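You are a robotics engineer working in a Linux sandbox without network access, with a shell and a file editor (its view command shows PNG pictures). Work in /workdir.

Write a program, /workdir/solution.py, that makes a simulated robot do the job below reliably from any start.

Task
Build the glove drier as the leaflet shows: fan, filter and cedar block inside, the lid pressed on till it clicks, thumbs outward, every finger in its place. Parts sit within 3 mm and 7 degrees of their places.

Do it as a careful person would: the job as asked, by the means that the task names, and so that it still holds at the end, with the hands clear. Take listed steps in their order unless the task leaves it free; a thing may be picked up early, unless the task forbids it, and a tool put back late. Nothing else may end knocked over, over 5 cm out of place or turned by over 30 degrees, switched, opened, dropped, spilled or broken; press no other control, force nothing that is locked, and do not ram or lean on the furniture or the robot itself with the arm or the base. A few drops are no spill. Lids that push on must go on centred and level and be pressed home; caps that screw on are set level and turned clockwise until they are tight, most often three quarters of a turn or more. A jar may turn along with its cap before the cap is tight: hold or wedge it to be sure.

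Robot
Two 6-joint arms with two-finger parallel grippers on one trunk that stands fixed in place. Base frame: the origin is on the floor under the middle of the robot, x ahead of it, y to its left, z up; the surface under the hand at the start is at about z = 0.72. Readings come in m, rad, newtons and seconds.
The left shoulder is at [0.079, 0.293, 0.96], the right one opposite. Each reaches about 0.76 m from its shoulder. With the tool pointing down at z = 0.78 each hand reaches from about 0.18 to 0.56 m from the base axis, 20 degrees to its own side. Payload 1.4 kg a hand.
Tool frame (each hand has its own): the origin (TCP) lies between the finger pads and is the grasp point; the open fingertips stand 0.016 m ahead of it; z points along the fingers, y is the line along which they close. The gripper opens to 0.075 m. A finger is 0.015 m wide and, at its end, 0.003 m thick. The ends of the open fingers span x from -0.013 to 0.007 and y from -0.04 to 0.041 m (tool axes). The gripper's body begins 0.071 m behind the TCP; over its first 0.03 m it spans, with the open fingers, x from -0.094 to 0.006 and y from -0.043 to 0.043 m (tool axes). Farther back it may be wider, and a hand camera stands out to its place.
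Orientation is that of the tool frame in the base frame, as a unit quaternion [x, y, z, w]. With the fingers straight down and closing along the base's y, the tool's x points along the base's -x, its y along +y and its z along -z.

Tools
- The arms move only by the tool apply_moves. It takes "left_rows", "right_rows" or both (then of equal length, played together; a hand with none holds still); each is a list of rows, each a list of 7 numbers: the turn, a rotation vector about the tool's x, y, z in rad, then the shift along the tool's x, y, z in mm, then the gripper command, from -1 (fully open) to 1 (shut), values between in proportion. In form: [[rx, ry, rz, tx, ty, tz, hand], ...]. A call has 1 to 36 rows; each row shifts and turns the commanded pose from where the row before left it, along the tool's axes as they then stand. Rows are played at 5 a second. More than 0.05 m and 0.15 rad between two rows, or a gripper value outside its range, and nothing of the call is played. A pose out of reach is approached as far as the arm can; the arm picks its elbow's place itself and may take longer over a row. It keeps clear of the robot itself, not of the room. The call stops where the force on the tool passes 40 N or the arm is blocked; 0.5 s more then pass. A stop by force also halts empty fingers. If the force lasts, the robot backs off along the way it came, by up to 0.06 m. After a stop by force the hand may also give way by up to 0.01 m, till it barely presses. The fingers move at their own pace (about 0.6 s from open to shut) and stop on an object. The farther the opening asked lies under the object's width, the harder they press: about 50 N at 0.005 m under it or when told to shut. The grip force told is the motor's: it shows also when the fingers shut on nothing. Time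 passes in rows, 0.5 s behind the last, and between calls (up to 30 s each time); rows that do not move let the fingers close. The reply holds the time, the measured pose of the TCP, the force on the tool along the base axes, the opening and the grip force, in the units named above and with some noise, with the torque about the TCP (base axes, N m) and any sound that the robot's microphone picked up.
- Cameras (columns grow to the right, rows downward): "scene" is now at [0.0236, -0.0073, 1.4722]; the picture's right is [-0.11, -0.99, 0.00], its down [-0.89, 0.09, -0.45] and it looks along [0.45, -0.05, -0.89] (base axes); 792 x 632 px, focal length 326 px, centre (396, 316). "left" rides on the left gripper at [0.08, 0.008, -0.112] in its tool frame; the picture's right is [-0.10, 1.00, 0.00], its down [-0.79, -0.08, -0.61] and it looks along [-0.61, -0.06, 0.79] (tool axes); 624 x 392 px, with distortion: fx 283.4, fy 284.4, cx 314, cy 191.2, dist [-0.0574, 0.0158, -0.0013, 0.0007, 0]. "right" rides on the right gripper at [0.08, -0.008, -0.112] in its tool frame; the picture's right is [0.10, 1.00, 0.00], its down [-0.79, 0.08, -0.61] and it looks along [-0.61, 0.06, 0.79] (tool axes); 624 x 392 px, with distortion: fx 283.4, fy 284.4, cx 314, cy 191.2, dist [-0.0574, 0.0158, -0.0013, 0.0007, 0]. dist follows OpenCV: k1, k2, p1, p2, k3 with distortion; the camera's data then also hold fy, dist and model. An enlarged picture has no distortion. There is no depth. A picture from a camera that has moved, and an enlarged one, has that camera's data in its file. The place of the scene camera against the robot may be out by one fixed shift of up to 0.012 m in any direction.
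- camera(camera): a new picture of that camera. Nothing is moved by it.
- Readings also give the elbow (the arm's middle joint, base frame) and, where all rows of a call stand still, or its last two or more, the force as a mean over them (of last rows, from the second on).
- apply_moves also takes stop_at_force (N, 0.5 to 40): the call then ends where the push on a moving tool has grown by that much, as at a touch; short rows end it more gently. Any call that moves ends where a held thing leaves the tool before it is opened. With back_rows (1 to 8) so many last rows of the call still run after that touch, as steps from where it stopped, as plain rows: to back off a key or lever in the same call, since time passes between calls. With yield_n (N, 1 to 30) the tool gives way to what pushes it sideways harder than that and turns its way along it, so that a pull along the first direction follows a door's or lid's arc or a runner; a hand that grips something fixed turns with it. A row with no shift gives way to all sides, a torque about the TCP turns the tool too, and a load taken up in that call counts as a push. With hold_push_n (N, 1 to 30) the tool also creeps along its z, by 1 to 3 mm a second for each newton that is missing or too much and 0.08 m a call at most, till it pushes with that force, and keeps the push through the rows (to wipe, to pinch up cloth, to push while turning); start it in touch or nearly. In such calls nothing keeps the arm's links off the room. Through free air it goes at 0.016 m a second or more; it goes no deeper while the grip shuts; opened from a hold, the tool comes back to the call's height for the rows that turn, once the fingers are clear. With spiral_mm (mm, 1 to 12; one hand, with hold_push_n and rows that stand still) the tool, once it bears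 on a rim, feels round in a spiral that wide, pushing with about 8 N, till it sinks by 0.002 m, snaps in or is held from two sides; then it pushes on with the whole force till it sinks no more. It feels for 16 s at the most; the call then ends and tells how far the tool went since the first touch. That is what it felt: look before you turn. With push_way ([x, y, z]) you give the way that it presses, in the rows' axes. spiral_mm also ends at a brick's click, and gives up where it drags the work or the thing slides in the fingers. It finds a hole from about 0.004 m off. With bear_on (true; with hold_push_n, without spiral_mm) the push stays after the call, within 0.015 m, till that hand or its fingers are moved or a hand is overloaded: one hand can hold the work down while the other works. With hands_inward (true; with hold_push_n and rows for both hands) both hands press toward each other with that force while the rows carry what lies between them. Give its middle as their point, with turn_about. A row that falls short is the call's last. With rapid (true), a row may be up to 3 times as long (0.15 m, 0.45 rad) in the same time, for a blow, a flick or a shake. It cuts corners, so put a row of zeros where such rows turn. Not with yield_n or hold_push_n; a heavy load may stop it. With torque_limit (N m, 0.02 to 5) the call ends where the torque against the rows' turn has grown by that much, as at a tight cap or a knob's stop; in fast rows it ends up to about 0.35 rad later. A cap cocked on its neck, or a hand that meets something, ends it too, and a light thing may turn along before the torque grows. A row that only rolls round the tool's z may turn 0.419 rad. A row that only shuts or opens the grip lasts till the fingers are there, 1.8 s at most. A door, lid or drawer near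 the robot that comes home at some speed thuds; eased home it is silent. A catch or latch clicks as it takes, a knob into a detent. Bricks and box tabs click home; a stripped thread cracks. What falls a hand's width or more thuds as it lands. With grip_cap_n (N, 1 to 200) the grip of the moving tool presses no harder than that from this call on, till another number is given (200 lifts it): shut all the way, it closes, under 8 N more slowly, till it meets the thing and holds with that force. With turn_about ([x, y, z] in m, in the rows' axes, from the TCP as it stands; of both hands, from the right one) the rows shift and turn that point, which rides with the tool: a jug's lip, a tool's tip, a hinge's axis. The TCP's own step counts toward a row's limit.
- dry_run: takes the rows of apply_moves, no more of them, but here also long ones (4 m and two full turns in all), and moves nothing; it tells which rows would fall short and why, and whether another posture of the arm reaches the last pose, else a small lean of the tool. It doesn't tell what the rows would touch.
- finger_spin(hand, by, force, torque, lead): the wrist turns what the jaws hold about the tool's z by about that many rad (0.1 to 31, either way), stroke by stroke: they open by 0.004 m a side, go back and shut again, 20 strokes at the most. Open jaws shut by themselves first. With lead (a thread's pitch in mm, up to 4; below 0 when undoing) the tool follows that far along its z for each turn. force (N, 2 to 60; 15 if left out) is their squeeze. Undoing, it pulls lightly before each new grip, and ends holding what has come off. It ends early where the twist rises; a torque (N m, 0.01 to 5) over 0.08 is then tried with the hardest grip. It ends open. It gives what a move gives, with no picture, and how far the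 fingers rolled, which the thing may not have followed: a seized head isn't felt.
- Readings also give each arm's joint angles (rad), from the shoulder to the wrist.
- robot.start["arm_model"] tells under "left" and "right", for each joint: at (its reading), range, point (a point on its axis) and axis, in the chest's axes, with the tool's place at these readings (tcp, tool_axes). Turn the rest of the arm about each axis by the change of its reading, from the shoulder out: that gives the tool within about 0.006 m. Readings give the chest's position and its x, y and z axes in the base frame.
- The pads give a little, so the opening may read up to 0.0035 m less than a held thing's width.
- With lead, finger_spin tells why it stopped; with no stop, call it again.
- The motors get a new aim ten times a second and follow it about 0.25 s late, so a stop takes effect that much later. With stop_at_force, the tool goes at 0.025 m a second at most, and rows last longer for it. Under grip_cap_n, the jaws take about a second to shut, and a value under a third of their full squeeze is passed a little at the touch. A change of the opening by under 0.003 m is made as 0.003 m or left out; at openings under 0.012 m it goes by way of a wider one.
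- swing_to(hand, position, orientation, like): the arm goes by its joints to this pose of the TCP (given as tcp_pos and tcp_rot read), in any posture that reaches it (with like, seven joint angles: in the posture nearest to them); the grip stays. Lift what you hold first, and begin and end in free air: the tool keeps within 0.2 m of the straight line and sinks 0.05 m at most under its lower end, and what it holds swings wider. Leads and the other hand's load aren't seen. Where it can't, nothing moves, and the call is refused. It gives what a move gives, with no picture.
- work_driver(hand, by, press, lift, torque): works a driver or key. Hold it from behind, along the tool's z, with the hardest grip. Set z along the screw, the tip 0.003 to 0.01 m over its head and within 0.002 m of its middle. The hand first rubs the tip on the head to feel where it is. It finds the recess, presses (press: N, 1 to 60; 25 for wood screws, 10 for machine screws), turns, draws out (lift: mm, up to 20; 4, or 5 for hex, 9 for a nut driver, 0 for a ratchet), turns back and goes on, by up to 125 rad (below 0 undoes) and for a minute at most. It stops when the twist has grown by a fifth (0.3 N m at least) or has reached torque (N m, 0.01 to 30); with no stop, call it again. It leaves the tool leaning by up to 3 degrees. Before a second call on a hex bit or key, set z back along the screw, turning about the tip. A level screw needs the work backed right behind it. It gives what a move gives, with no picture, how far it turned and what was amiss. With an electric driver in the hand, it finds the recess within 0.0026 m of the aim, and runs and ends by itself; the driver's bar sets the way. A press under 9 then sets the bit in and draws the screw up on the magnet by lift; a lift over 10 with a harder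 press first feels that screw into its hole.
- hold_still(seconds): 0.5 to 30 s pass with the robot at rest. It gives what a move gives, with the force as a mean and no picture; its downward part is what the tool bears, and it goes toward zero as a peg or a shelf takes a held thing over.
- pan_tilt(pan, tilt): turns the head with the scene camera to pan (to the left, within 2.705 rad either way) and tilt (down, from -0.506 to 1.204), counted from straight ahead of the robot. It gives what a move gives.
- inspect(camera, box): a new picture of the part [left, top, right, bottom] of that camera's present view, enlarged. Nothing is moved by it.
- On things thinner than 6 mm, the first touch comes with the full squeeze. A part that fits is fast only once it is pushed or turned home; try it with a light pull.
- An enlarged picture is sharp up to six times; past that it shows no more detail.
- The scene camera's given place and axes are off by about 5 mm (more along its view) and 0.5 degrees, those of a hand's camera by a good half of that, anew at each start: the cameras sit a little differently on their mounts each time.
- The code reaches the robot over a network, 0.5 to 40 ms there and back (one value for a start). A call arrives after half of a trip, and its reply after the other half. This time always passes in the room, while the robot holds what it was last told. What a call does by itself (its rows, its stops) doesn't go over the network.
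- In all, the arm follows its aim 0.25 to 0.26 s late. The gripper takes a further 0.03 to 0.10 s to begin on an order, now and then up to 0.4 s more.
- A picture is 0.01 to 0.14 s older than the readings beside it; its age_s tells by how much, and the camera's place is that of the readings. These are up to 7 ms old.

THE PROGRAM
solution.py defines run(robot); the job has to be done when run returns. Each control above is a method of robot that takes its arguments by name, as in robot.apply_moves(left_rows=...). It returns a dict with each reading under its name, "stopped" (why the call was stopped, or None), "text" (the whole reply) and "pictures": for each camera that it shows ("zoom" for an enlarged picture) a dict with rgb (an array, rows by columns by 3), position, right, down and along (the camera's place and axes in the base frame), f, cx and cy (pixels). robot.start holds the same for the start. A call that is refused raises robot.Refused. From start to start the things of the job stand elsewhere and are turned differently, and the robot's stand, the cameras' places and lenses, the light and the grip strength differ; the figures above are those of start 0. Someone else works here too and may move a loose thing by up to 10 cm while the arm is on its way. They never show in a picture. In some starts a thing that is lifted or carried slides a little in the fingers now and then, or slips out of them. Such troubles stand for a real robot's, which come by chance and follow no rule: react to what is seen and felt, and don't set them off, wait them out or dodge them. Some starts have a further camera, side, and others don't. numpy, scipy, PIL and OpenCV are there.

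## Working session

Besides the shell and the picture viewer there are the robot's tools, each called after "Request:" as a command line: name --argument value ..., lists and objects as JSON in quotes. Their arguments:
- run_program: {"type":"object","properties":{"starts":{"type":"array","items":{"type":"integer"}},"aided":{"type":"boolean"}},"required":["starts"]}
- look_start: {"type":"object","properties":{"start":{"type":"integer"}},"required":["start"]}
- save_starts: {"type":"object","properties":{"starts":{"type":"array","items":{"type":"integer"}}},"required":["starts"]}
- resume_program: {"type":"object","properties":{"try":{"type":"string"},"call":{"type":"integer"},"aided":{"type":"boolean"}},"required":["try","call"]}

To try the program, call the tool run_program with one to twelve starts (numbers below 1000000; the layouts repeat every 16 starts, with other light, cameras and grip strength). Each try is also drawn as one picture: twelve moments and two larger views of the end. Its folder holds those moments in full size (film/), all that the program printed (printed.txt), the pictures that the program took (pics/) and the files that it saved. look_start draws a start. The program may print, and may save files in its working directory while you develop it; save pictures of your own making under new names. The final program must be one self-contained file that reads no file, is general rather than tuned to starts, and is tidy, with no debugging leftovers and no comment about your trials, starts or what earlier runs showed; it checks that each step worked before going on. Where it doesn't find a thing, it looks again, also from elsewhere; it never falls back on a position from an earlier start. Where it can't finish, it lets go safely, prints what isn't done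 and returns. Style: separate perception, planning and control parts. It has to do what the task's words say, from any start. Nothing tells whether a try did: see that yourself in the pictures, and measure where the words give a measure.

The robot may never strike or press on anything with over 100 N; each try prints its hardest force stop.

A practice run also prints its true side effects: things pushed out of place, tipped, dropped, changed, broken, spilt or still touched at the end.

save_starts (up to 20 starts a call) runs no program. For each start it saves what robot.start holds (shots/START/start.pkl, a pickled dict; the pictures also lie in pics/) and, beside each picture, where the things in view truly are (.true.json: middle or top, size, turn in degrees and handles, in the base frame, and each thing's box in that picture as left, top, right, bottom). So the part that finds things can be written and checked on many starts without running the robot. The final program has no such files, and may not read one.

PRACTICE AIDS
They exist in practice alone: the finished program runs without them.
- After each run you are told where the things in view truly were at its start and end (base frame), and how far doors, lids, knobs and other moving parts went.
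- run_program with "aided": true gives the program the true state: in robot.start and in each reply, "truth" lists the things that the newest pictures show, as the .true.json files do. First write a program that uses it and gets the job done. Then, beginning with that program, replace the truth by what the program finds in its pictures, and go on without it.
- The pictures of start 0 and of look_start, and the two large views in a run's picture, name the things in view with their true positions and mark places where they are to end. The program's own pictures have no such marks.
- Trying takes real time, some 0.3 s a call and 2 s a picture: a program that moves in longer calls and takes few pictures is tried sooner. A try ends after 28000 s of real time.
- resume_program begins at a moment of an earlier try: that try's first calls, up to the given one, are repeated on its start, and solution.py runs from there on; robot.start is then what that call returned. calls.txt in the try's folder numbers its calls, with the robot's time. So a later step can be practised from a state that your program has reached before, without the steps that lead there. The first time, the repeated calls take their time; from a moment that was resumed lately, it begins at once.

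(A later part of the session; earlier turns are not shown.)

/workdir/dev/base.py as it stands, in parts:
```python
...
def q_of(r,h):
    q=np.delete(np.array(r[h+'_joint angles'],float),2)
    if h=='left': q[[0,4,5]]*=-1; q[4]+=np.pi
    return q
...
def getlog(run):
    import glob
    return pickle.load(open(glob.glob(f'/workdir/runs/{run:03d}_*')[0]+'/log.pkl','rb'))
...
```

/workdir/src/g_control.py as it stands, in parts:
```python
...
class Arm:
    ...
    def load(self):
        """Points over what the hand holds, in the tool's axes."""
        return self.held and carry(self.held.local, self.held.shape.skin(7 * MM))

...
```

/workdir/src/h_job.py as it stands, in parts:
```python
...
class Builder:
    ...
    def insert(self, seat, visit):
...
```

```bash
cd /workdir; cat runs/017_start0/log.txt | cut -c1-250
```

```text
CHECKPOINT 3 call 91
lid right cost 0.8  grasp z [ 0.19  0.33 -0.92] y [-0.87  0.5   0.  ] 0.046 0 0.046 0
    [1] [ 0 -2 -1 -4 -1 -2] ag 0.78 [ 2 -1  0  3  3  7] e-t [ 1.5 -1.4  0.8] [0.29, 0.022, 0.744] 89.0 0
  at grasp True [-1.7  0.3 -0.5  3.9 -3.8 -2.5]
  shut 26.7 [-1.4  0.  -0.6  7.7 -2.1 -3.3]
    [2] [-1  1  0 -2 -3 -5] ag 0.74 [ 1  0  0 -7  1  8] e-t [ 1.2 -1.6 -0.2] [0.289, 0.02, 0.767] 89.0 1
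  arrive   t=127 [ 1.  -4.  16.9] [-0.5  0.1 -0.7] [-2.1, -1.0, -1.2] 26.7 
    [3] [0 1 1 1 1 1] ag 0.88 [0 0 0 0 1 0] e-t [ 0.1 -0.2 -0. ] [0.471, -0.003, 0.8] 89.0 1
  look     t=127 [ 0.9 -3.2 16.5] [-0.6  0.  -0.9] [-2.1, -1.0, -1.2] 26.7 [  0.69 320.  ] [  1. 114.] 
    [4] [ 1  0  0 -2  0 -1] ag 0.91 [0 0 0 0 1 0] e-t [ 0.  -0.   0.1] [0.47, 0.0, 0.793] 90.0 0
  look     t=131 [0.3 0.1 9.6] [0.3 0.3 0. ] [2.2, 1.7, -2.1] 26.7 [  0.83 320.  ] [  1. 112.] 
  settle   t=133 [ 0.6  0.3 10. ] [0.3 0.2 0. ] [2.6, 1.9, -2.2] 26.7 True 
  lower    t=134 [-0.2 -0.3  6.1] [0.1 0.5 0. ] [0.2, -0.5, -0.6] 26.7 
  lower    t=135 [-0.6 -0.6  4.5] [0.  0.6 0. ] [-1.3, -0.7, 0.8] 26.7 
  seek     t=153 [ 1.1 -0.4 -1.6] [ 3.4 -1.2 -0.1] [0.2, 0.0, 6.6] 26.7 [' tool went since the first touch: [0.0001, -0.0003, -0.0003]']
    [5] [-2  0 -2  2 -9  2] ag 0.89 [ 1  0  0  5 58 -8] e-t [ 0.  -1.3 -1.7] [0.47, 0.0, 0.786] 90.0 0
  look     t=153 [-0.1 -1.1  0.9] [ 0.6 -0.3  0. ] [0.2, 0.0, 6.6] 26.7 [  0.62 320.  ] [  0.99 145.  ] 
  push 8   t=156 [-0.1 -1.1  0.9] [ 0.7 -0.3  0. ] [-0.3, 1.2, 7.5] 26.7 None 
  push 14  t=159 [ 0.6 -0.6  1. ] [ 0.8 -0.4 -0.1] [-1.3, 0.7, 12.2] 26.7 None 
  push 20  t=162 [ 1.2 -0.   0.5] [ 1.  -0.6 -0.1] [-4.2, -0.9, 18.9] 26.7 None 
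  push 30  t=164 [ 0.8  0.1 -2.7] [ 1.  -0.5 -0.1] [-9.3, -4.8, 27.9] 26.7 snap ['heard: snap']
    [6] [ 0  0 -2  0 -2 -1] ag 0.88 [  0   0   0  21   8 -11] e-t [ 0.3 -1.2 -2.5] [0.47, 0.0, 0.785] 90.0 0
  look     t=164 [-0.4 -1.  -0.9] [ 0.  -1.5 -0.1] [-9.3, -4.8, 27.9] 26.7 [  0.62 320.  ] [  0.99 146.  ] 
  free     t=169 [-0.6 -0.3  2. ] [ 0.3 -1.5 -0.2] [4.0, 3.2, -1.2] 37.7 
    [7] [ 2  0  2 -1 10  1] ag 0.9 [ 1  1 -1 -3 37  4] e-t [-0.2  0.4 -0.8] [0.471, 0.0, 0.785] 90.0 0
  seated [-0.2  0.2  0.8  1.8 10.5  1.5] (np.float64(0.7942771088056405), np.float64(320.0))
CHECKPOINT 4 call 132
left wrist tube left cost 3.56  grasp z [ 0.   -0.13 -0.99] y [1. 0. 0.] 0.04 0 0.048 0
    [8] [ 2 -1  0  4  7 -1] ag 0.73 [-1  0  0 -2  5 -1] e-t [-0.5  0.7 -0.1] [0.248, 0.256, 0.758] 47.0 0
  at grasp False [  7.1   0.8  -8.1 -10.5   2.5 -57. ]
  shut 29.5 [  7.1   0.7  -8.1 -10.2   2.4 -57. ]
    [9] [ 1  1  0 -5  2  3] ag 0.73 [-2  0  0 -8 18 -5] e-t [ 0.1  1.  -1.1] [0.264, 0.261, 0.796] 57.0 3
  arrive   t=202 [31.8 31.3 47.6] [-0.7 -0.9  5.8] [-6.2, 3.1, 0.4] 29.5 
    [10] [ 3  2 -1  2  4 -6] ag 0.88 [  1   0  -1 -12  -4 -10] e-t [ 1.2 -0.1 -0.4] [0.503, 0.108, 0.858] 97.0 1
  look     t=202 [33.1 35.5 49.3] [-0.5 -1.1  7. ] [-6.2, 3.1, 0.4] 29.5 [  0.85 254.  ] [  0.92 320.  ] 
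    [11] [-1 -1  0  1  0  2] ag 0.89 [ 0  0  0 -3 -2  4] e-t [ 0.4  0.4 -0.4] [0.495, 0.099, 0.843] 95.0 1
  look     t=211 [25.2 26.5 33.9] [-0.7 -1.3  4.4] [5.3, -1.9, -0.2] 29.5 [  0.88 246.  ] [  0.95 320.  ] 
  settle   t=218 [24.2 19.1 36.5] [-1.  -2.1  3.7] [5.6, -1.6, -0.5] 29.5 False 
  lower    t=219 [45.  54.5 25.9] [-0.2 -0.6  8.6] [-5.7, 2.4, 0.0] 29.5 
  lower    t=220 [67.7 94.2 31. ] [-0.1 -0.6 14. ] [-6.0, 3.0, -0.6] 29.5 
  seek     t=233 [ 69.4  93.8 -43.9] [-0.1 -0.7 14.1] [-0.1, 0.5, 1.2] 29.3 
    [12] [ 0  1  1  0 -4  0] ag 0.83 [-1  0  0  8 -5 -6] e-t [ 1.5 -1.4 -3.1] [0.539, 0.167, 0.766] 104.0 0
  look     t=233 [ 69.   92.3 -44.5] [-0.3 -0.  14.4] [-0.1, 0.5, 1.2] 29.3 [  0.62 210.  ] [  0.96 318.  ] 
  push 8   t=236 [ 69.6  92.3 -53. ] [-0.2 -0.1 14.7] [-0.6, 0.1, 8.7] 29.3 None 
  push 14  t=238 [ 69.8  92.4 -53.9] [-0.2 -0.2 15. ] [-3.7, 0.6, 12.1] 29.3 None 
  push 20  t=241 [ 70.   92.5 -55.3] [-0.1 -0.3 15.1] [-6.3, 2.3, 19.1] 29.3 None 
  push 30  t=243 [ 70.9  91.9 -57. ] [ 0.1  0.1 15.5] [-10.0, 2.7, 28.6] 29.3 None 
    [13] [-2  0 -3 -5 -4  0] ag 0.86 [ 0  0  0 10 -6 -7] e-t [ 1.5 -2.9 -4.6] [0.541, 0.166, 0.758] 105.0 0
  look     t=243 [ 72.   92.2 -51.6] [ 0.4  0.8 15.1] [-10.0, 2.7, 28.6] 29.3 [  0.81 152.  ] [  0.96 309.  ] 
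  free     t=249 [ 72.1  92.6 -47.5] [ 0.4  0.8 15.3] [0.5, -0.1, -1.3] 40.3 
    [14] [-1 -1  3  1  2  8] ag 0.74 [ -1   2  -2  -1 -17   4] e-t [ 1.8 -1.9 -2.6] [0.541, 0.166, 0.758] 105.0 0
  seated [ 71.3  94.6 -49.6   3.4  -2.9 269.9] (np.float64(0.8126068463183531), np.float64(220.0))
CHECKPOINT 5 call 189
right wrist tube right cost 0.59  grasp z [ 0.   -0.26 -0.97] y [1. 0. 0.] 0.048 0 0.048 0
    [15] [ 1  1 -1  2  8  3] ag 0.7 [ 0  1  0  2  4 -1] e-t [0.1 0.3 0.1] [0.254, -0.376, 0.758] 45.0 0
  at grasp True [-0.2 -0.7 -0.5  8.6  3.2 -8.9]
  shut 29.3 [-0.3 -0.7 -0.5  8.3  3.2 -7.8]
    [16] [ 1  0 -1  3  4  4] ag 0.72 [ -1   0  -1 -12  -8   9] e-t [-0.6 -0.2  1.3] [0.257, -0.377, 0.784] 45.0 0
  arrive   t=275 [ 1.2 -2.5 32.6] [-0.4 -0.1  0.4] [0.4, 0.4, 0.6] 29.3 
    [17] [ 0  0  0 -2  3  1] ag 0.87 [ 0  0  0 -2  2 -3] e-t [ 0.9  0.2 -0.8] [0.47, -0.071, 0.842] 91.0 2
  look     t=275 [-0.1 -2.3 32.7] [ 1.2 -0.1  0.8] [0.4, 0.4, 0.6] 29.3 [  0.91 294.  ] [  0.86 320.  ] 
    [18] [-1  0  0  4  0 -1] ag 0.84 [ 0  0  0  0  2 -1] e-t [ 0.2  0.1 -0.7] [0.471, -0.072, 0.831] 90.0 1
  look     t=279 [-1.  -1.2 21.7] [0.4 0.7 0.2] [3.2, 1.5, -1.6] 29.3 [  0.93 296.  ] [  0.91 320.  ] 
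  settle   t=282 [-0.9 -1.2 22.1] [-0.1  0.5  0.1] [-0.4, 0.8, 0.6] 29.3 True 
  lower    t=283 [ 0.7 -0.4 18.6] [0.1 0.  0. ] [-2.0, -1.1, 1.3] 29.3 
  lower    t=284 [ 1.3 -0.3 17.9] [ 0.2 -0.2  0. ] [-3.2, -2.0, 1.6] 29.3 
  seek     t=290 [-0.7 -2.   1.2] [ 0.1 -0.1  0.1] [1.6, 1.2, 2.2] 29.3 ['ht tool went since the first touch: [0.0018, 0.0015, -0.018]', 'stopped in row 3 (right hand): it sank and bears again, or is held fro']
    [19] [ 0  1  1 -4  2  3] ag 0.88 [ 0  0  0  2 -2 -1] e-t [ 0.7  0.7 -0.1] [0.47, -0.072, 0.809] 90.0 0
  look     t=290 [ 0.2 -0.5 -0.1] [-0.  -0.1 -0. ] [1.6, 1.2, 2.2] 29.3 [  0.92 296.  ] [  0.93 287.  ] 
  push 8   t=293 [ 0.1 -0.7 -1.2] [-0.  -0.1  0. ] [0.7, 0.1, 8.7] 29.3 None 
  push 14  t=296 [-0.2 -1.2 -2.3] [-0.1  0.  -0. ] [0.4, -0.8, 14.7] 29.3 None 
  push 20  t=298 [-0.2 -1.4 -3.6] [-0.1  0.  -0.2] [-1.2, -2.0, 19.4] 29.3 None 
  push 30  t=301 [-0.5 -1.7 -5.9] [-0.2 -0.  -0.4] [-6.3, -4.2, 27.9] 29.3 None 
    [20] [-1 -1 -3  3 -7 -1] ag 0.79 [0 0 0 0 0 0] e-t [ 0.8  0.6 -2.4] [0.471, -0.071, 0.809] 90.0 0
  look     t=301 [-0.4  1.6 -0.1] [-0.1  0.  -0.5] [-6.3, -4.2, 27.9] 29.3 [  0.92 298.  ] [  0.79 282.  ] 
  free     t=306 [0.5 2.1 2.4] [-0.  -0.1 -0.5] [2.1, 0.8, -0.1] 40.3 
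    [21] [-1  0  3  1 -5 -3] ag 0.87 [ 1  2 -2  4  2  4] e-t [ 1.1  0.3 -1.6] [0.471, -0.071, 0.809] 90.0 0
  seated [-0.2  0.4  0.6 -4.7 -4.7 -4.7] (np.float64(0.960058916622398), np.float64(320.0))
CHECKPOINT 6 call 231
left palm left cost 1.86  grasp z [ 0.   -0.38 -0.92] y [1. 0. 0.] 0.046 1 0.046 0
    [22] [ 0  0  1 -3 -3 -1] ag 0.72 [ 0  0  0  0 -2  0] e-t [ 0.6  0.7 -0.3] [0.303, 0.202, 0.768] 180.0 0
  at grasp True [ 2.1 -0.   0.4  2.1  1.5 10.6]
  shut 27.2 [ 2.   0.1  0.5  2.3  0.9 11.2]
    [23] [ 1  0  1 -2  0  2] ag 0.73 [  0   0  -1 -10  -3 -10] e-t [ 0.3  0.8 -1.3] [0.303, 0.202, 0.792] 179.0 0
  arrive   t=330 [-3.1 -4.3 35. ] [ 0.1  0.2 -0.9] [-5.0, 1.0, -1.5] 27.2 
    [24] [-1 -1  1  2  0  2] ag 0.72 [ 0  0  0  0 -1  0] e-t [ 1.1  0.3 -1.6] [0.536, 0.174, 0.845] 104.0 1
  look     t=330 [-4.1 -4.4 34. ] [ 0.1  0.2 -0.8] [-5.0, 1.0, -1.5] 27.2 [  0.6 320. ] [ 0.07 86.  ] 
    [25] [-1  0  1  2 -1  1] ag 0.75 [0 0 0 0 2 0] e-t [ 2.2 -1.2 -2.2] [0.54, 0.179, 0.836] 105.0 1
  look     t=336 [ 1.2 -2.2 24.2] [-0.  -0.1 -0.3] [-3.3, 1.2, -0.4] 27.2 [  0.67 320.  ] [0. 0.] 
  settle   t=343 [ 0.4 -5.1 24.3] [-0.3 -0.4 -0.8] [-4.0, 0.1, -1.1] 27.2 False 
  lower    t=344 [-3.1 -5.3 15.9] [ 0.1  0.6 -1. ] [-1.6, 1.2, 0.3] 27.2 
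  lower    t=345 [-4.2 -7.1 14.5] [ 0.1  0.6 -1.2] [-1.4, 0.8, 1.4] 27.2 
  seek     t=362 [-4.6 -9.2 12.7] [-1.4 -1.2 -2.1] [0.0, -0.1, 8.7] 27.2 [' tool went since the first touch: [-0.0001, -0.0004, 0.0006]']
    [26] [-1  3 -2 -5 -4  0] ag 0.76 [0 0 0 0 3 2] e-t [ 2.1 -2.4 -2.1] [0.539, 0.173, 0.826] 103.0 2
  look     t=362 [-2.  -9.  14.7] [-1.5 -1.5 -1.9] [0.0, -0.1, 8.7] 27.2 [  0.68 320.  ] [0. 0.] 
  push 8   t=366 [-1.9 -9.  14.9] [-1.5 -1.6 -1.9] [3.3, 0.7, 8.5] 27.2 None 
  push 14  t=368 [-1.8 -9.1 14.4] [-1.7 -2.  -1.9] [1.6, -0.3, 12.7] 27.2 None 
  push 20  t=371 [ -1.1 -10.5  12.6] [-2.2 -2.4 -1.6] [-0.2, -0.1, 18.0] 27.2 None 
  push 30  t=373 [  1.6 -31.5  -7.7] [-6.3 -3.2 -2. ] [-3.8, 0.3, 21.3] 27.2 None 
    [27] [-6 -2  1  9 -7  7] ag 0.59 [ 0  0 -1  1 13  3] e-t [  4.1  -4.1 -17. ] [0.544, 0.151, 0.82] 105.0 31
  look     t=373 [ -0.8 -37.2  -4.8] [-5.9 -3.  -2.9] [-3.8, 0.3, 21.3] 27.2 [  0.11 320.  ] [ 0.12 16.  ] 
  free     t=380 [ -1.5 -40.2  -2.1] [-6.4 -3.  -3. ] [0.3, -0.4, -1.5] 38.2 
    [28] [ 2 -1  2  0 10 -3] ag 0.65 [  1   1  -1 -23  15  18] e-t [-9.9 29.7 14.8] [0.557, 0.115, 0.79] 106.0 69
  seated [  -0.8  -39.7   -2.4 -129.9  -32.4  -33.3] (np.float64(0.1630189253881294), np.float64(320.0))
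CHECKPOINT 7 call 279
right palm right cost 2.01  grasp z [ 0.   -0.13 -0.99] y [-1. -0. -0.] 0.046 0 0.046 0
    [29] [ 0  0  0  1 -1  3] ag 0.75 [ 0  0  0  1  2 -4] e-t [-0.  -0.7  0.3] [0.392, -0.288, 0.768] 68.0 0
  at grasp True [ 0.5 -0.   0.4 -2.7  3.6  3.4]
  shut 27.2 [-0.1 -0.2  0.6 -2.3  1.   2.9]
    [30] [-2 -1 -1  0 -5  2] ag 0.65 [1 0 0 8 0 2] e-t [0.5 0.5 0.6] [0.392, -0.288, 0.79] 67.0 0
  arrive   t=406 [ 0.6 -2.5 33.7] [-0.3 -0.1  1. ] [-4.2, -0.6, -1.0] 27.2 
    [31] [-1  2  1  7 -9 -2] ag 0.75 [ 0  0  0  2 -2  1] e-t [ 1.5 -0.3 -0.3] [0.472, -0.086, 0.891] -89.0 1
  look     t=406 [-0.4 -0.6 32.7] [ 0.4 -0.6  1.1] [-4.2, -0.6, -1.0] 27.2 [  0.49 320.  ] [0. 0.] 
    [32] [1 0 0 5 1 1] ag 0.73 [ 0  0  0  0  0 -1] e-t [ 1.9 -0.4 -0.3] [0.472, -0.086, 0.885] -90.0 1
  look     t=412 [-1.4 -0.8 26.7] [-0.   0.3  0.1] [-1.9, -0.7, 0.3] 27.2 [  0.5 320. ] [0. 0.] 
  settle   t=412 [-1.4 -0.8 26.7] [-0.   0.3  0.1] [-1.9, -0.7, 0.3] 27.2 True 
  lower    t=414 [ 1.1  0.2 17.3] [ 0.4 -0.9  0.1] [-1.3, -0.3, 0.5] 27.2 
  lower    t=415 [ 1.5  0.4 16.8] [ 0.5 -1.   0.1] [-2.1, 0.1, 1.0] 27.2 
  seek     t=434 [ 1.5 -3.1 -0.6] [-1.4 -0.4  0.4] [-1.9, -2.9, 7.7] 27.2 [' tool went since the first touch: [-0.0003, -0.0007, 0.0006]']
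    [33] [-1  2 -2 -5  5  6] ag 0.77 [ 0  0  0 -1 -3 -1] e-t [ 1.1  0.1 -0.4] [0.472, -0.086, 0.859] -90.0 3
  look     t=434 [-0.6 -1.6  1. ] [-1.5 -0.1  0.1] [-1.9, -2.9, 7.7] 27.2 [  0.49 320.  ] [0. 0.] 
  push 8   t=437 [-0.5 -1.7  1. ] [-1.6 -0.1  0.1] [-0.9, -2.4, 8.7] 27.2 None 
  push 14  t=439 [-0.9 -1.9  0.3] [-1.6 -0.   0.1] [0.3, -2.1, 15.1] 27.2 None 
  push 20  t=442 [-1.  -1.8 -1.4] [-1.6  0.1  0.1] [-1.1, -3.6, 19.4] 27.2 None 
  push 30  t=444 [-1.2 -6.  -4. ] [-3.5  0.1  0.2] [-4.5, -5.7, 26.9] 27.2 None 
    [34] [ 1  0 -3 -2  5  1] ag 0.73 [  1   0   1   4 -30  -8] e-t [ 2.1  2.7 -3.2] [0.472, -0.084, 0.859] -90.0 0
  look     t=444 [-1.3 -5.5 -1.6] [-2.   0.1  0.7] [-4.5, -5.7, 26.9] 27.2 [  0.39 320.  ] [0. 0.] 
  free     t=450 [-1.2 -5.5  1.1] [-2.4  0.1  0.7] [3.5, 1.5, -0.2] 38.2 
    [35] [ 1 -2  1  2  0 -3] ag 0.78 [  0  -2   1 -48   1  -8] e-t [0.8 0.2 0. ] [0.472, -0.084, 0.859] -90.0 0
  seated [-0.9 -1.7  0.9  5.9 -0.   5.1] (np.float64(0.7160564744493412), np.float64(320.0))
CHECKPOINT 8 call 319
left thumb left cost 1.36  grasp z [-0.13  0.   -0.99] y [-0. -1. -0.] 0.036000000000000004 0 0.036000000000000004 0
    [36] [ 1  0  2 -1 -6 -3] ag 0.76 [ 0 -1  0  2  0  0] e-t [1.2 0.5 0.3] [0.302, 0.339, 0.753] 152.0 0
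  at grasp True [-0.   0.4 -1.  -3.5 -0.2  4.2]
  shut 16.8 [-0.2  0.5 -1.  -3.7 -0.7  4.3]
    [37] [0 0 0 1 0 3] ag 0.71 [ 0  0  0 -4 44  1] e-t [ 1.8  0.6 -0.2] [0.3, 0.339, 0.778] 152.0 0
  arrive   t=475 [-1.3 -0.8 33. ] [-0.2  0.  -0.4] [-5.5, 0.7, -0.3] 16.8 
    [38] [-4 -1  1 -8 -3 -9] ag 0.6 [0 0 0 1 3 0] e-t [ 2.5  1.6 -0.2] [0.529, 0.203, 0.852] -75.0 5
  look     t=475 [-0.5  2.7 32. ] [-0.2  0.4 -0. ] [-5.5, 0.7, -0.3] 16.8 [  0.85 122.  ] [  0.15 320.  ] 
    [39] [ 0  0  0 -2 -1 -1] ag 0.57 [ 0  0  0  0 -1  0] e-t [ 2.3  1.2 -1.6] [0.534, 0.199, 0.845] -75.0 6
  look     t=478 [ 3.2 -1.9 22.7] [-0.2 -1.  -0.2] [3.6, -1.3, 0.7] 16.8 [  0.64 122.  ] [  0.16 320.  ] 
  settle   t=480 [ 1.3 -0.8 22.6] [-0.1 -0.6 -0.1] [1.2, 0.3, 0.4] 16.8 True 
  lower    t=481 [-1.2  1.6 15.4] [0.3 0.3 0.1] [-1.8, -0.6, 0.0] 16.8 
  lower    t=482 [-2.2  2.4 12.8] [0.5 0.6 0.1] [-0.9, 0.1, 0.4] 16.8 
    [40] [ 0  0  0 -1 -1 -1] ag 0.57 [ 0  0  0  0 -8  0] e-t [ 2.7  2.5 -1.4] [0.529, 0.199, 0.834] -75.0 5
  look     t=482 [-2.6  2.  12.4] [1.  0.5 0.1] [-0.9, 0.1, 0.4] 16.8 [  0.58 120.  ] [  0.16 320.  ] 
  push 8   t=485 [  0.1   1.4 -16.7] [ 0.6  0.3 -0.2] [-0.3, 0.4, 1.6] 16.8 None 
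  push 14  t=488 [  3.9  -1.  -30.7] [-0.1 -0.4 -0.3] [-3.5, 2.7, 12.4] 16.8 None 
  push 20  t=490 [  4.6  -1.8 -32.2] [-0.2 -0.4 -0.4] [-7.0, 3.8, 20.0] 16.8 None 
  push 30  t=493 [  6.   -3.4 -33.8] [-0.5  0.  -0.4] [-9.1, 5.5, 27.3] 16.8 None 
    [41] [0 0 0 0 0 0] ag 0.49 [0 0 0 0 0 0] e-t [ 2.  -1.  -5.3] [0.542, 0.195, 0.793] -75.0 6
  look     t=493 [  4.9  -1.7 -33.5] [-0.5  0.2 -0.2] [-9.1, 5.5, 27.3] 16.8 [1. 8.] [  0.18 320.  ] 
  free     t=498 [  4.5  -1.8 -31.2] [-0.6  0.5 -0.3] [1.6, -0.1, -1.0] 27.8 
    [42] [0 0 0 0 0 0] ag 0.49 [0 0 0 0 0 0] e-t [-390.1  -88.1   60.9] [0.933, 0.283, 0.729] -170.0 90
  seated [  4.5  -1.8 -31.2 -11.1   9.4  -5.2] (np.float64(0.0), np.float64(30.0))
CHECKPOINT 9 call 355
left little finger left cost 5.18  grasp z [-0.71  0.   -0.71] y [-0. -1. -0.] 0.02 0 0.033 0
    [43] [ 1 -1  2 -4  4  6] ag 0.69 [-1  0  0  0  1  0] e-t [-0.2 -0.8  0.3] [0.422, -0.165, 0.754] 26.0 0
  at grasp True [-0.3 -1.  -1.3  4.2 -9.5 -3.3]
  shut 14.0 [ -0.4  -0.9  -1.2   3.1 -10.8  -2.7]
    [44] [ 1 -2 -1  5  2  4] ag 0.74 [ 0  0  0  4  6 -4] e-t [ 0.6 -0.6 -0.4] [0.422, -0.166, 0.78] 26.0 1
  arrive   t=529 [-1.1  4.2 33.2] [0.1 0.3 0.4] [-4.2, 1.7, -0.9] 14.0 
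    [45] [0 0 0 0 0 0] ag 0.37 [ -1   0   4  -1 -63   1] e-t [ 5.4  2.  -1.8] [0.552, 0.112, 0.89] 58.0 7
  look     t=529 [ 5.7  5.6 31.6] [ 0.9 -3.   0.3] [-4.2, 1.7, -0.9] 14.0 [  0.71 140.  ] [  0.11 320.  ] 
    [46] [0 0 0 0 0 0] ag 0.4 [ 0  0  0  1  0 -1] e-t [ 5.3  1.5 -2. ] [0.551, 0.105, 0.884] 58.0 8
  look     t=533 [ 1.8  0.8 25.2] [-0.7 -0.2  0.4] [-0.3, 0.3, -0.4] 14.0 [  0.67 138.  ] [  0.15 320.  ] 
  settle   t=536 [ 0.9 -1.9 24.1] [-0.7 -0.4  0.1] [0.9, 0.3, 0.5] 14.0 True 
  lower    t=537 [-1.2  0.8 13.6] [0.1 0.5 0.1] [-2.2, 0.7, 0.8] 14.0 
  lower    t=538 [-2.3  2.4  8.8] [0.5 1.  0.2] [-2.3, 0.8, 1.2] 14.0 
    [47] [0 0 0 0 0 0] ag 0.41 [ 0  0  0  1  5 -1] e-t [ 4.9  0.1 -2.7] [0.549, 0.105, 0.868] 58.0 7
  look     t=538 [0.3 2.9 8.6] [ 0.5  1.2 -0. ] [-2.3, 0.8, 1.2] 14.0 [  0.68 136.  ] [  0.12 320.  ] 
  push 8   t=541 [11.9 -7.9 -5.2] [-1.5 -0.9 -0.3] [-0.7, 0.8, 4.3] 14.0 None 
  push 14  t=544 [ 36.5 -35.1 -13.3] [-6.9 -6.8 -0.4] [-0.5, -1.7, 7.7] 14.0 None 
  push 20  t=547 [ 66.6 -57.4 -24.4] [-13.6 -14.9   1. ] [0.9, 0.4, 0.9] 14.0 None ['stops so far: 1', 'stopped in row 10 (left hand): the arm was blocked; the commanded pose']
  push 30  t=550 [ 64.  -57.3 -65.4] [-13.  -13.7  -0. ] [-6.3, 5.2, 8.8] 14.0 None ['stops so far: 1']
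    [48] [0 0 0 0 0 0] ag 0.28 [ 0  0  0  1  1 -1] e-t [ 4.6 -0.2 -2.2] [0.623, 0.059, 0.802] 57.0 24
  look     t=550 [ 64.  -57.3 -65.6] [-13.  -13.6  -0.2] [-6.3, 5.2, 8.8] 14.0 [  0.7 134. ] [  0.04 320.  ] 
  free     t=554 [ 63.9 -57.3 -65.7] [-12.9 -13.5  -0.4] [3.4, -1.7, -2.8] 25.0 ['stops so far: 1']
    [49] [0 0 0 0 0 0] ag 0.22 [ 0 -1 -1 -7 -2 -2] e-t [ -5.2 -36.9  72.2] [0.633, 0.095, 0.727] -53.0 90
  seated [  63.8  -58.8  -66.4 -232.8 -235.    -8.5] (np.float64(0.16666666666666666), np.float64(192.0))
CHECKPOINT 10 call 397
left ring finger left cost 1.52  grasp z [-0.38  0.   -0.92] y [-0. -1. -0.] 0.034 0 0.034 0
    [50] [ 1  0 -1 -3 -1 -2] ag 0.72 [ 0 -2  0  2  0  0] e-t [ 0.8 -1.1  0.2] [0.33, 0.286, 0.761] 118.0 0
  at grasp True [ 0.2  0.9 -0.2 -3.6 -1.   0.8]
  shut 15.0 [ 0.5  0.1  0.1 -5.1  2.7 -2.1]
    [51] [ 0 -1 -1 -2  1  0] ag 0.63 [ 0  0  1 -6 19  2] e-t [-0.4 -1.  -0.1] [0.33, 0.286, 0.785] 119.0 0
  arrive   t=578 [ 1.2  0.9 31.1] [-0.1 -0.2 -0.3] [-3.7, 1.4, -1.6] 15.0 ['stops so far: 1']
    [52] [ 0  2 -2 -1  4 -2] ag 0.57 [-1  0  1  2 25 -1] e-t [2.1 0.4 0. ] [0.544, 0.132, 0.893] 165.0 8
  look     t=578 [ 0.1  1.  32.4] [-0.2  1.5 -0.7] [-3.7, 1.4, -1.6] 15.0 [  0.89 172.  ] [  0.09 320.  ] 
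    [53] [ 0  0 -1  4 -2  1] ag 0.54 [0 0 0 0 3 0] e-t [ 2.1  1.1 -0.5] [0.545, 0.129, 0.885] 166.0 9
  look     t=582 [ 1.  -0.1 23.8] [-0.9  0.2 -0. ] [-0.6, -0.5, -0.4] 15.0 [  0.89 174.  ] [  0.07 320.  ] 
  settle   t=584 [ 1.5 -0.8 24.1] [-0.4 -0.3 -0.1] [-2.4, 0.7, -0.4] 15.0 True ['stops so far: 1']
  lower    t=585 [-0.7  1.9 14.2] [0.3 0.6 0. ] [-2.8, 1.3, 0.3] 15.0 ['stops so far: 1']
  lower    t=586 [-1.5  2.8 10.4] [0.5 1.  0.1] [-2.8, 1.2, 1.0] 15.0 ['stops so far: 1']
    [54] [ 1  0  0 -1  1  2] ag 0.53 [0 0 0 0 5 0] e-t [1.9 1.3 0.1] [0.543, 0.129, 0.87] 166.0 7
  look     t=586 [-2.5  2.2  9.3] [0.8 1.3 0.4] [-2.8, 1.2, 1.0] 15.0 [  0.9 176. ] [  0.09 320.  ] 
  push 8   t=589 [ -1.1   3.3 -22. ] [0.9 1.4 0.4] [-0.3, 0.2, 1.3] 15.0 None ['stops so far: 1']
  push 14  t=591 [  1.2   4.8 -81.5] [1.  1.5 0.4] [0.7, 0.3, 1.9] 15.0 None ['stops so far: 1']
  push 20  t=594 [   5.     2.7 -103.3] [1.1 0.9 0.3] [-8.9, 4.0, 16.1] 14.7 None ['stops so far: 1']
  push 30  t=596 [  53.5  -12.  -134.3] [-1.4 -7.   1.3] [-4.6, 6.1, 20.4] 14.5 None ['stops so far: 1']
    [55] [0 0 0 0 0 0] ag 0.13 [0 0 0 0 0 0] e-t [ 16.1  -6.  -16.9] [0.592, 0.123, 0.748] 140.0 68
  look     t=596 [  51.5  -10.1 -134.8] [-0.8 -7.   1.9] [-4.6, 6.1, 20.4] 14.5 [0. 0.] [ 0.15 73.  ] 
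  free     t=601 [  53.6   -8.3 -133.2] [-0.6 -7.1  2.1] [3.9, -0.5, -1.2] 26.5 ['stops so far: 1']
    [56] [0 0 0 0 0 0] ag 0.37 [0 0 0 0 0 0] e-t [12.5 -4.6 -0.4] [0.597, 0.123, 0.733] 66.0 102
  seated [  53.6   -8.3 -133.2   -9.8 -123.7   37.3] (np.float64(0.0), np.float64(0.0))
CHECKPOINT 11 call 433
left index finger right cost 7.25 stop grasp z [-0.79  0.   -0.61] y [-0. -1. -0.] 0.034 0 0.034 0
    [57] [0 0 0 0 0 0] ag 0.45 [ 2  0  1 -1 -1  0] e-t [2.5 0.4 0.5] [0.589, -0.013, 0.752] 60.0 0
  at grasp False [-12.2  -6.8  -5.8  -2.3  -9.8 -10.9]
  shut 14.7 [-8.4 -5.1 -5.  -9.4  1.6 -8.2]
    [58] [0 0 0 0 0 0] ag 0.38 [ -2   0  -1   9  -8 -12] e-t [4.2 1.4 4.3] [0.602, -0.011, 0.783] 60.0 3
    [59] [ 3 -1 -1 -3 -1  0] ag 0.63 [ 0  0  0  7  1 -8] e-t [ 0.6 -3.5  0.3] [0.297, -0.038, 0.783] 64.0 2
left index finger left cost 1.03  grasp z [-0.38  0.   -0.92] y [-0. -1. -0.] 0.034 0 0.034 0
    [60] [ 0 -1  2 -3 -2 -8] ag 0.72 [-2  3 -3 -6  3  0] e-t [-1.6 -0.  -1.1] [0.295, -0.035, 0.761] 66.0 0
  at grasp True [ 0.3  0.5 -0.6  0.8 -1.4  5. ]
  shut 15.0 [ 0.2  0.2 -0.1  1.1 -1.9  0.3]
    [61] [-1  0  2 -6 -2 -2] ag 0.87 [-1  0  0  0  8  0] e-t [-2.8 -0.2 -2.3] [0.295, -0.035, 0.785] 66.0 1
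  arrive   t=683 [-2.1  2.  33.3] [-0.4  0.4 -0.2] [-4.5, 0.5, -0.3] 15.0 ['stops so far: 1']
    [62] [0 0 0 0 0 0] ag 0.42 [-2  0  2 -3 25  1] e-t [ 3.4  1.7 -1.4] [0.532, 0.178, 0.889] -145.0 8
  look     t=683 [ 1.3  1.5 31.9] [-0.1  2.  -0.4] [-4.5, 0.5, -0.3] 15.0 [  0.92 162.  ] [  0.12 320.  ] 
    [63] [0 0 0 0 0 0] ag 0.41 [0 0 0 0 3 0] e-t [ 3.3  0.  -2.3] [0.533, 0.176, 0.882] -144.0 10
  look     t=686 [ 1.9 -1.4 23.6] [ 0.1 -0.1  0.2] [1.8, -0.1, 0.1] 15.0 [  0.91 162.  ] [  0.11 320.  ] 
  settle   t=686 [ 1.9 -1.4 23.6] [ 0.1 -0.1  0.2] [1.8, -0.1, 0.1] 15.0 True ['stops so far: 1']
  lower    t=687 [ 0.1  0.5 14.4] [0.6 0.7 0.3] [-2.8, 1.1, 0.0] 15.0 ['stops so far: 1']
  lower    t=688 [-2.2  2.7  7. ] [1.1 1.5 0.4] [-3.2, 0.9, 0.4] 15.0 ['stops so far: 1']
    [64] [0 0 0 0 0 0] ag 0.45 [0 0 0 0 7 0] e-t [ 3.9  0.9 -2.4] [0.53, 0.176, 0.865] -144.0 8
  look     t=688 [-2.1  1.3  6.8] [1.4 1.9 0.7] [-3.2, 0.9, 0.4] 15.0 [  0.9 162. ] [  0.1 320. ] 
  push 8   t=691 [  1.    1.9 -20.3] [1.5 2.  0.7] [-0.5, 0.0, 1.5] 15.0 None ['stops so far: 1']
  push 14  t=694 [ 22.4  -1.1 -38.9] [ 1.3 -2.3  1. ] [-3.0, 2.5, 9.6] 15.0 None ['stops so far: 1']
  push 20  t=696 [  22.1   -4.6 -100.5] [ 0.6 -2.3  0.8] [-2.9, 2.6, 8.8] 15.0 None ['stops so far: 1']
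  push 30  t=699 [  31.7   -5.4 -105.3] [ 1.7 -4.   1.1] [-11.1, 5.0, 27.9] 15.0 None ['stops so far: 1']
    [65] [0 0 0 0 0 0] ag 0.26 [0 0 0 0 0 0] e-t [ 4.1 -1.6 -8. ] [0.57, 0.166, 0.762] -144.0 6
  look     t=699 [  31.4   -6.7 -105.5] [ 1.5 -3.9  0.9] [-11.1, 5.0, 27.9] 15.0 [0. 0.] [  0.2 234. ] 
  free     t=704 [  33.3   -5.6 -103.1] [ 1.8 -4.3  1.1] [3.8, -0.7, -1.0] 26.0 ['stops so far: 1']
    [66] [0 0 0 0 0 0] ag 0.39 [0 0 0 0 0 0] e-t [ 5.4  2.7 -4.7] [0.57, 0.162, 0.761] -145.0 0
  seated [  33.3   -5.6 -103.1   31.3  -74.5   19.6] (np.float64(0.0), np.float64(0.0))
CHECKPOINT 12 call 500
left middle finger right cost 4.39 stop grasp z [-0.13  0.   -0.99] y [0. 1. 0.] 0.034 0 0.034 0
    [67] [-1 -1  1  0  0  0] ag 0.72 [-2  0  0  4  1  0] e-t [-0.4 -0.7  0.1] [0.525, -0.395, 0.766] -90.0 0
  at grasp True [ 0.9 -0.2  0.9 10.1 -1.6  5.7]
  shut 14.7 [ 0.9  0.2  0.9  8.8 -3.2  5.5]
    [68] [-1 -1  0 -2 -3 -1] ag 0.67 [ 0  0 -1 -8 11 -1] e-t [-0.8 -0.7 -0.3] [0.528, -0.396, 0.793] -90.0 0
    [69] [-1  1  0  0 -4  4] ag 0.6 [-1  0 -2  4 24  0] e-t [ 0.1 -0.1  1.3] [0.295, -0.036, 0.791] 29.0 2
left middle finger left cost 1.28  grasp z [-0.38  0.   -0.92] y [-0. -1. -0.] 0.034 0 0.034 0
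    [70] [ 2  1 -2  4  1 -1] ag 0.96 [2 1 0 2 3 0] e-t [0.8 1.1 1.6] [0.294, -0.039, 0.766] 29.0 0
  at grasp True [-0.1  0.2 -0.5 -6.4 -0.1 -0.7]
  shut 14.7 [-0.2  0.2 -0.5 -6.3 -0.1 -0.3]
    [71] [ 0  0  0 -2 -1  3] ag 0.93 [-1  0  0  5 11 -2] e-t [-0.3  1.5  0.1] [0.296, -0.04, 0.792] 29.0 0
  arrive   t=777 [-0.1  0.8 30.3] [0.2 0.4 0.2] [-4.0, 0.4, 0.3] 15.0 ['stops so far: 1']
    [72] [ 1 -1  1  0  0  2] ag 0.52 [-2  0  2 -4 19  2] e-t [ 2.7 -0.1 -2.3] [0.537, 0.156, 0.895] 177.0 8
  look     t=777 [ 0.5  0.7 28.4] [1.  1.5 0. ] [-4.0, 0.4, 0.3] 15.0 [  0.94 196.  ] [  0.14 320.  ] 
    [73] [0 0 0 0 0 0] ag 0.49 [ 0  0  0 -3  1  1] e-t [ 3.1 -0.8 -2.4] [0.539, 0.155, 0.89] 177.0 10
  look     t=782 [ 3.1 -2.6 22.7] [ 0.4 -0.4  0.1] [0.2, -0.2, -0.4] 15.0 [  0.94 198.  ] [  0.12 320.  ] 
  settle   t=785 [ 1.2 -0.8 20.9] [-0.2 -0.6  0.1] [0.8, -0.3, -0.1] 15.0 True ['stops so far: 1']
  lower    t=786 [-0.5  0.9 13.9] [0.2 0.1 0.2] [-0.8, 0.4, 0.3] 15.0 ['stops so far: 1']
  lower    t=788 [-1.7  2.1  9.6] [0.4 0.5 0.2] [-0.8, 0.5, -0.2] 15.0 ['stops so far: 1']
    [74] [0 0 0 0 0 0] ag 0.48 [0 0 0 0 3 0] e-t [ 3.3  0.1 -2.2] [0.535, 0.156, 0.876] 177.0 9
  look     t=788 [-2.   1.9  9.5] [0.5 0.5 0.1] [-0.8, 0.5, -0.2] 15.0 [  0.86 196.  ] [  0.12 320.  ] 
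  push 8   t=790 [ -1.6   4.2 -21. ] [0.7 0.9 0.2] [-0.1, -0.3, 0.8] 15.0 None ['stops so far: 1']
  push 14  t=793 [  2.3   3.1 -78. ] [ 0.5  0.5 -0.1] [-0.4, 1.2, 2.1] 15.0 None ['stops so far: 1']
  push 20  t=796 [   7.7    1.2 -103.4] [ 0.5 -0.4  0.2] [-7.6, 3.2, 15.6] 15.0 None ['stops so far: 1']
  push 30  t=798 [  69.5  -16.  -139. ] [ -2.8 -11.4   0.8] [1.6, 4.0, 7.3] 14.5 None ['stops so far: 1']
    [75] [0 0 0 0 0 0] ag 0.19 [ 0  0  0  2  1 -1] e-t [ 22.8  -6.9 -19.3] [0.593, 0.144, 0.751] 144.0 67
  look     t=798 [  66.6  -16.4 -139.1] [ -2.8 -11.4   1. ] [1.6, 4.0, 7.3] 14.5 [0.5 2. ] [ 0.06 92.  ] 
  free     t=803 [  70.7  -16.2 -137.2] [ -2.9 -12.1   1.2] [3.3, -1.2, -1.7] 26.5 ['stops so far: 1']
    [76] [0 0 0 0 0 0] ag 0.42 [0 0 0 0 0 0] e-t [21.6 -9.4 -0.3] [0.599, 0.145, 0.734] 63.0 101
  seated [  70.7  -16.2 -137.2  -50.5 -211.1   21.6] (np.float64(0.0), np.float64(0.0))
```

```bash
cd /workdir
cat dev/jl.py; cd /tmp/w; python /workdir/dev/jl.py 17 left 175 205 2>&1 | cut -c1-200 | head -30
```

```text
from dv import *
def joints(run,h):
    L=B.getlog(run); s=SIDES[h]
    class R: start=dict(L[0][2],pictures={h:L[0][2]['pictures'][h]})
    a=Arm(R,h); C=tool_pose(a.q,s); out=[]
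    for i,(n,k,r) in enumerate(L):
        if n=='apply_moves' and h+'_rows' in k and 'clock' in r:
            for row in k[h+'_rows']: C=C@pose(rot(row[:3]),np.array(row[3:6])/1000)
            out.append((i,r['clock'],len(k[h+'_rows']),joint_angles(C,s),a._posture(r),r))
    return out
if __name__=='__main__':
    O=joints(int(sys.argv[1]),sys.argv[2]); t0,t1=float(sys.argv[3]),float(sys.argv[4])
    for (i,t,n,c,q,r),p in zip(O[1:],O):
        if t0<=t<=t1: print(f'{t:.1f} {n:2d} dc',*(f'{v:4d}' for v in ((c-p[3])*1000).round().astype(int)),'| dq',*(f'{v:4d}' for v in ((q-p[4])*1000).round().astype(int)),'| c-q',*(f'{v:4d}' for v in ((c-q)*1000).round().astype(int)))
Traceback (most recent call last):
  File "/workdir/dev/jl.py", line 12, in <module>
    O=joints(int(sys.argv[1]),sys.argv[2]); t0,t1=float(sys.argv[3]),float(sys.argv[4])
  File "/workdir/dev/jl.py", line 4, in joints
    class R: start=dict(L[0][2],pictures={h:L[0][2]['pictures'][h]})
  File "/workdir/dev/jl.py", line 4, in R
    class R: start=dict(L[0][2],pictures={h:L[0][2]['pictures'][h]})
                                            ~~~~~~~~~~~~~~~~~~~^^^
KeyError: 'left'
```

```bash
cd /tmp/w; cat > t11.py <<'E'
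import sys; sys.path.insert(0,'/workdir/dev')
from shim import *
L=B.getlog(int(sys.argv[1])); h=sys.argv[2]
for n,k,r in L:
    if n=='apply_moves' and h+'_rows' in k and float(sys.argv[3])<r['clock']<float(sys.argv[4]):
        rows=np.array(k[h+'_rows']); print(round(r['clock'],1),len(rows),(rows[:,:6].sum(0)*[1e3,1e3,1e3,1,1,1]).round().astype(int),B.q_of(r,h).round(2),r[h+'_wrist_force'],[l[:120] for l in r['text'].split('\n') if not l.startswith(('left_', 'right_', 'chest', 'head', 'clock'))])
E
python t11.py 17 left 170 222; python -c "
import pickle;s=pickle.load(open('/workdir/shots/0/start.pkl','rb'));print([j['range'] for j in s['arm_model']['left']['joints']] if 'joints' in s['arm_model']['left'] else s['arm_model']['left'])"
```

```text
180.4 28 [ 149  -31 2677 -132  -36  236] [-0.27 -0.03  2.61  0.62  1.68  1.97] [0.2, 0.5, 1.4] ["left hand out of reach, approached as far as the arm can: row 26 (row 26: the arm would meet the robot's body; short by ", "left joints allow a turn about the tool's z of: [0.0, -4.363]"]
182.1 5 [ -1 -13  13  -3   0  19] [-0.28  0.02  2.64  0.54  1.69  1.98] [0.5, 0.4, 1.3] ["left hand out of reach, approached as far as the arm can: row 4 (row 4: the arm would meet the robot's body; short by 0.", "left joints allow a turn about the tool's z of: [0.0, -4.363]"]
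182.8 1 [-15 -31 -14   3   3  -8] [-0.25  0.02  2.62  0.56  1.72  2.  ] [-0.7, -0.4, -0.9] ["left joints allow a turn about the tool's z of: [0.0, -4.363]"]
183.6 1 [31 43  0  3  1  2] [-0.27  0.03  2.62  0.57  1.7   2.  ] [-1.0, 1.6, 0.3] ["left joints allow a turn about the tool's z of: [0.0, -4.363]"]
184.3 1 [-10  -5   3  -2   3  -4] [-0.28  0.03  2.61  0.57  1.7   1.99] [-1.2, 1.0, 0.2] ["left joints allow a turn about the tool's z of: [0.0, -4.363]"]
186.7 9 [ -7  -6 -14  -5 -10  37] [-0.3   0.12  2.68  0.38  1.7   1.95] [0.6, 1.3, 1.5] ["left joints allow a turn about the tool's z of: [0.0, -4.363]"]
187.4 1 [ 5 10 25  1  0  1] [-0.3   0.12  2.68  0.38  1.7   1.95] [-0.5, 0.7, 1.4] ["left joints allow a turn about the tool's z of: [0.0, -4.363]"]
188.2 1 [ 2  0  4 -1 -1  1] [-0.3   0.12  2.68  0.38  1.7   1.95] [-0.5, 0.9, 1.3] ["left joints allow a turn about the tool's z of: [0.0, -4.363]"]
188.9 1 [ 2 -1  4 -1 -1  1] [-0.3   0.12  2.68  0.38  1.7   1.95] [-1.7, 0.1, 1.6] ["left joints allow a turn about the tool's z of: [0.0, -4.363]"]
189.7 1 [ 2 -1  4 -1 -1  1] [-0.3   0.12  2.68  0.38  1.7   1.95] [0.1, 0.5, 1.4] ["left joints allow a turn about the tool's z of: [0.0, -4.363]"]
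190.4 1 [ 2 -1  4 -1 -1  1] [-0.3   0.12  2.68  0.38  1.7   1.95] [-0.3, 0.6, 1.6] ["left joints allow a turn about the tool's z of: [0.0, -4.363]"]
191.2 1 [ 2 -1  4 -1 -1  1] [-0.3   0.12  2.68  0.38  1.7   1.95] [0.1, 0.7, 1.0] ["left joints allow a turn about the tool's z of: [0.0, -4.363]"]
191.9 1 [ 2 -1  4 -1 -1  1] [-0.3   0.12  2.68  0.38  1.7   1.95] [-1.0, 1.0, 1.6] ["left joints allow a turn about the tool's z of: [0.0, -4.363]"]
192.7 1 [ 2 -1  4 -1 -1  1] [-0.3   0.12  2.68  0.38  1.7   1.95] [-0.9, 1.0, 1.7] ["left joints allow a turn about the tool's z of: [0.0, -4.363]"]
193.8 2 [0 0 0 0 0 0] [-0.3   0.12  2.68  0.38  1.7   1.95] [-0.7, 0.0, 0.6] ["left joints allow a turn about the tool's z of: [0.0, -4.363]"]
194.6 1 [0 0 0 0 0 0] [-0.3   0.12  2.68  0.38  1.7   1.95] [-1.2, 0.5, 1.0] ["left joints allow a turn about the tool's z of: [0.0, -4.363]"]
196.6 7 [-49  18 -93  13  11 -46] [-0.24 -0.01  2.59  0.58  1.7   1.92] [0.4, -0.6, -1.7] ["left joints allow a turn about the tool's z of: [0.0, -4.189]"]
201.8 20 [ -55  -44 -700 -114  243  -33] [-0.43  0.91  0.95  1.2   1.71  1.02] [-6.2, 3.1, 0.4] ["left joints allow a turn about the tool's z of: [1.047, -3.142]"]
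207.2 21 [-15 -17  48  -4  -4  -7] [-0.44  0.91  0.98  1.17  1.71  1.03] [3.2, -1.3, -0.4] ["left joints allow a turn about the tool's z of: [0.873, -3.142]"]
207.9 1 [-12   7   5   3  -2   2] [-0.44  0.9   1.02  1.14  1.71  1.03] [5.2, -2.7, -0.3] ["left joints allow a turn about the tool's z of: [0.873, -3.142]"]
208.7 1 [-2  0  4 -1  0  0] [-0.45  0.89  1.03  1.13  1.71  1.03] [5.4, -2.4, 0.3] ["left joints allow a turn about the tool's z of: [0.873, -3.142]"]
209.4 1 [-2  1  4 -1  0  0] [-0.45  0.89  1.03  1.13  1.71  1.03] [3.2, -1.0, -0.6] ["left joints allow a turn about the tool's z of: [0.873, -3.142]"]
210.2 1 [-1 -1  4 -1  0  0] [-0.45  0.89  1.03  1.13  1.71  1.03] [3.0, -1.3, -1.6] ["left joints allow a turn about the tool's z of: [0.873, -3.142]"]
210.9 1 [-1 -1  4 -1  0  0] [-0.45  0.88  1.04  1.12  1.71  1.03] [5.3, -1.9, -0.2] ["left joints allow a turn about the tool's z of: [0.873, -3.142]"]
212.3 1 [ -1  -1 -22  -1  -1   0] [-0.45  0.88  1.04  1.12  1.71  1.03] [4.4, -1.4, -0.5] ["left joints allow a turn about the tool's z of: [0.873, -3.142]"]
213.1 1 [-1 -1  2 -1  0  0] [-0.46  0.88  1.04  1.12  1.71  1.03] [3.4, -1.8, -0.6] ["left joints allow a turn about the tool's z of: [0.873, -3.142]"]
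213.8 1 [-2  0 -1 -1  0  0] [-0.46  0.88  1.04  1.12  1.71  1.03] [4.5, -1.4, -0.3] ["left joints allow a turn about the tool's z of: [1.047, -3.142]"]
214.6 1 [-1 -1  0 -1  0  0] [-0.46  0.88  1.04  1.12  1.71  1.03] [2.4, -2.0, -1.4] ["left joints allow a turn about the tool's z of: [1.047, -3.142]"]
215.3 1 [-1 -1 17 -1  0  0] [-0.46  0.88  1.04  1.12  1.71  1.03] [3.1, -1.3, -0.1] ["left joints allow a turn about the tool's z of: [0.873, -3.142]"]
216.1 1 [-1 -1  4 -1  0  0] [-0.46  0.88  1.05  1.11  1.71  1.03] [5.6, -2.4, -0.3] ["left joints allow a turn about the tool's z of: [0.873, -3.142]"]
216.8 1 [  4 -10   4  -2  -1   0] [-0.47  0.88  1.05  1.11  1.71  1.03] [4.6, -2.5, -0.2] ["left joints allow a turn about the tool's z of: [0.873, -3.142]"]
217.6 1 [ 0 -3  4 -1  0  0] [-0.47  0.87  1.05  1.11  1.71  1.03] [5.6, -1.6, -0.5] ["left joints allow a turn about the tool's z of: [0.873, -3.142]"]
218.9 4 [  57   58 -125   45   20   25] [-0.38  0.96  0.95  1.17  1.71  1.02] [-5.7, 2.4, 0.0] ["left joints allow a turn about the tool's z of: [1.047, -3.142]"]
220.1 3 [-16  -4 -89  31  27 -11] [-0.29  1.01  0.83  1.23  1.7   1.02] [-6.0, 3.0, -0.6] ["left joints allow a turn about the tool's z of: [1.047, -3.142]"]
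{'at': [0.33737, 0.31573, 0.0, 1.57533, 1.24756, 1.56539, 0.32987], 'range': [[-2.58309, 3.01942], [-1.53589, 2.05949], [0.0, 0.0], [0.03491, 3.05433], [-1.53589, 1.53589], [0.03491, 3.10669], [-2.05949, 2.05949]], 'point': [[0.06, 0.3, -0.0409], [0.0789, 0.2934, 0.0], [0.0789, 0.2934, 0.0], [0.1562, 0.2662, 0.2509], [0.3935, 0.183, 0.2308], [0.431, 0.1699, 0.1569], [0.3937, 0.1827, 0.1215]], 'axis': [[0.0, 0.0, -1.0], [0.331, 0.9436, 0.0], [0.0, 0.0, 0.0], [0.331, 0.9436, 0.0], [0.331, 0.9436, 0.0], [0.9436, -0.331, 0.003], [-0.001, 0.0061, 1.0]], 'slides': [False, False, False, False, False, False, False], 'tcp': [0.3499, 0.1823, -0.0096], 'tool_axes': [[-1.0, 0.0075, -0.0011], [0.0075, 1.0, -0.0061], [0.001, -0.0061, -1.0]]}
```

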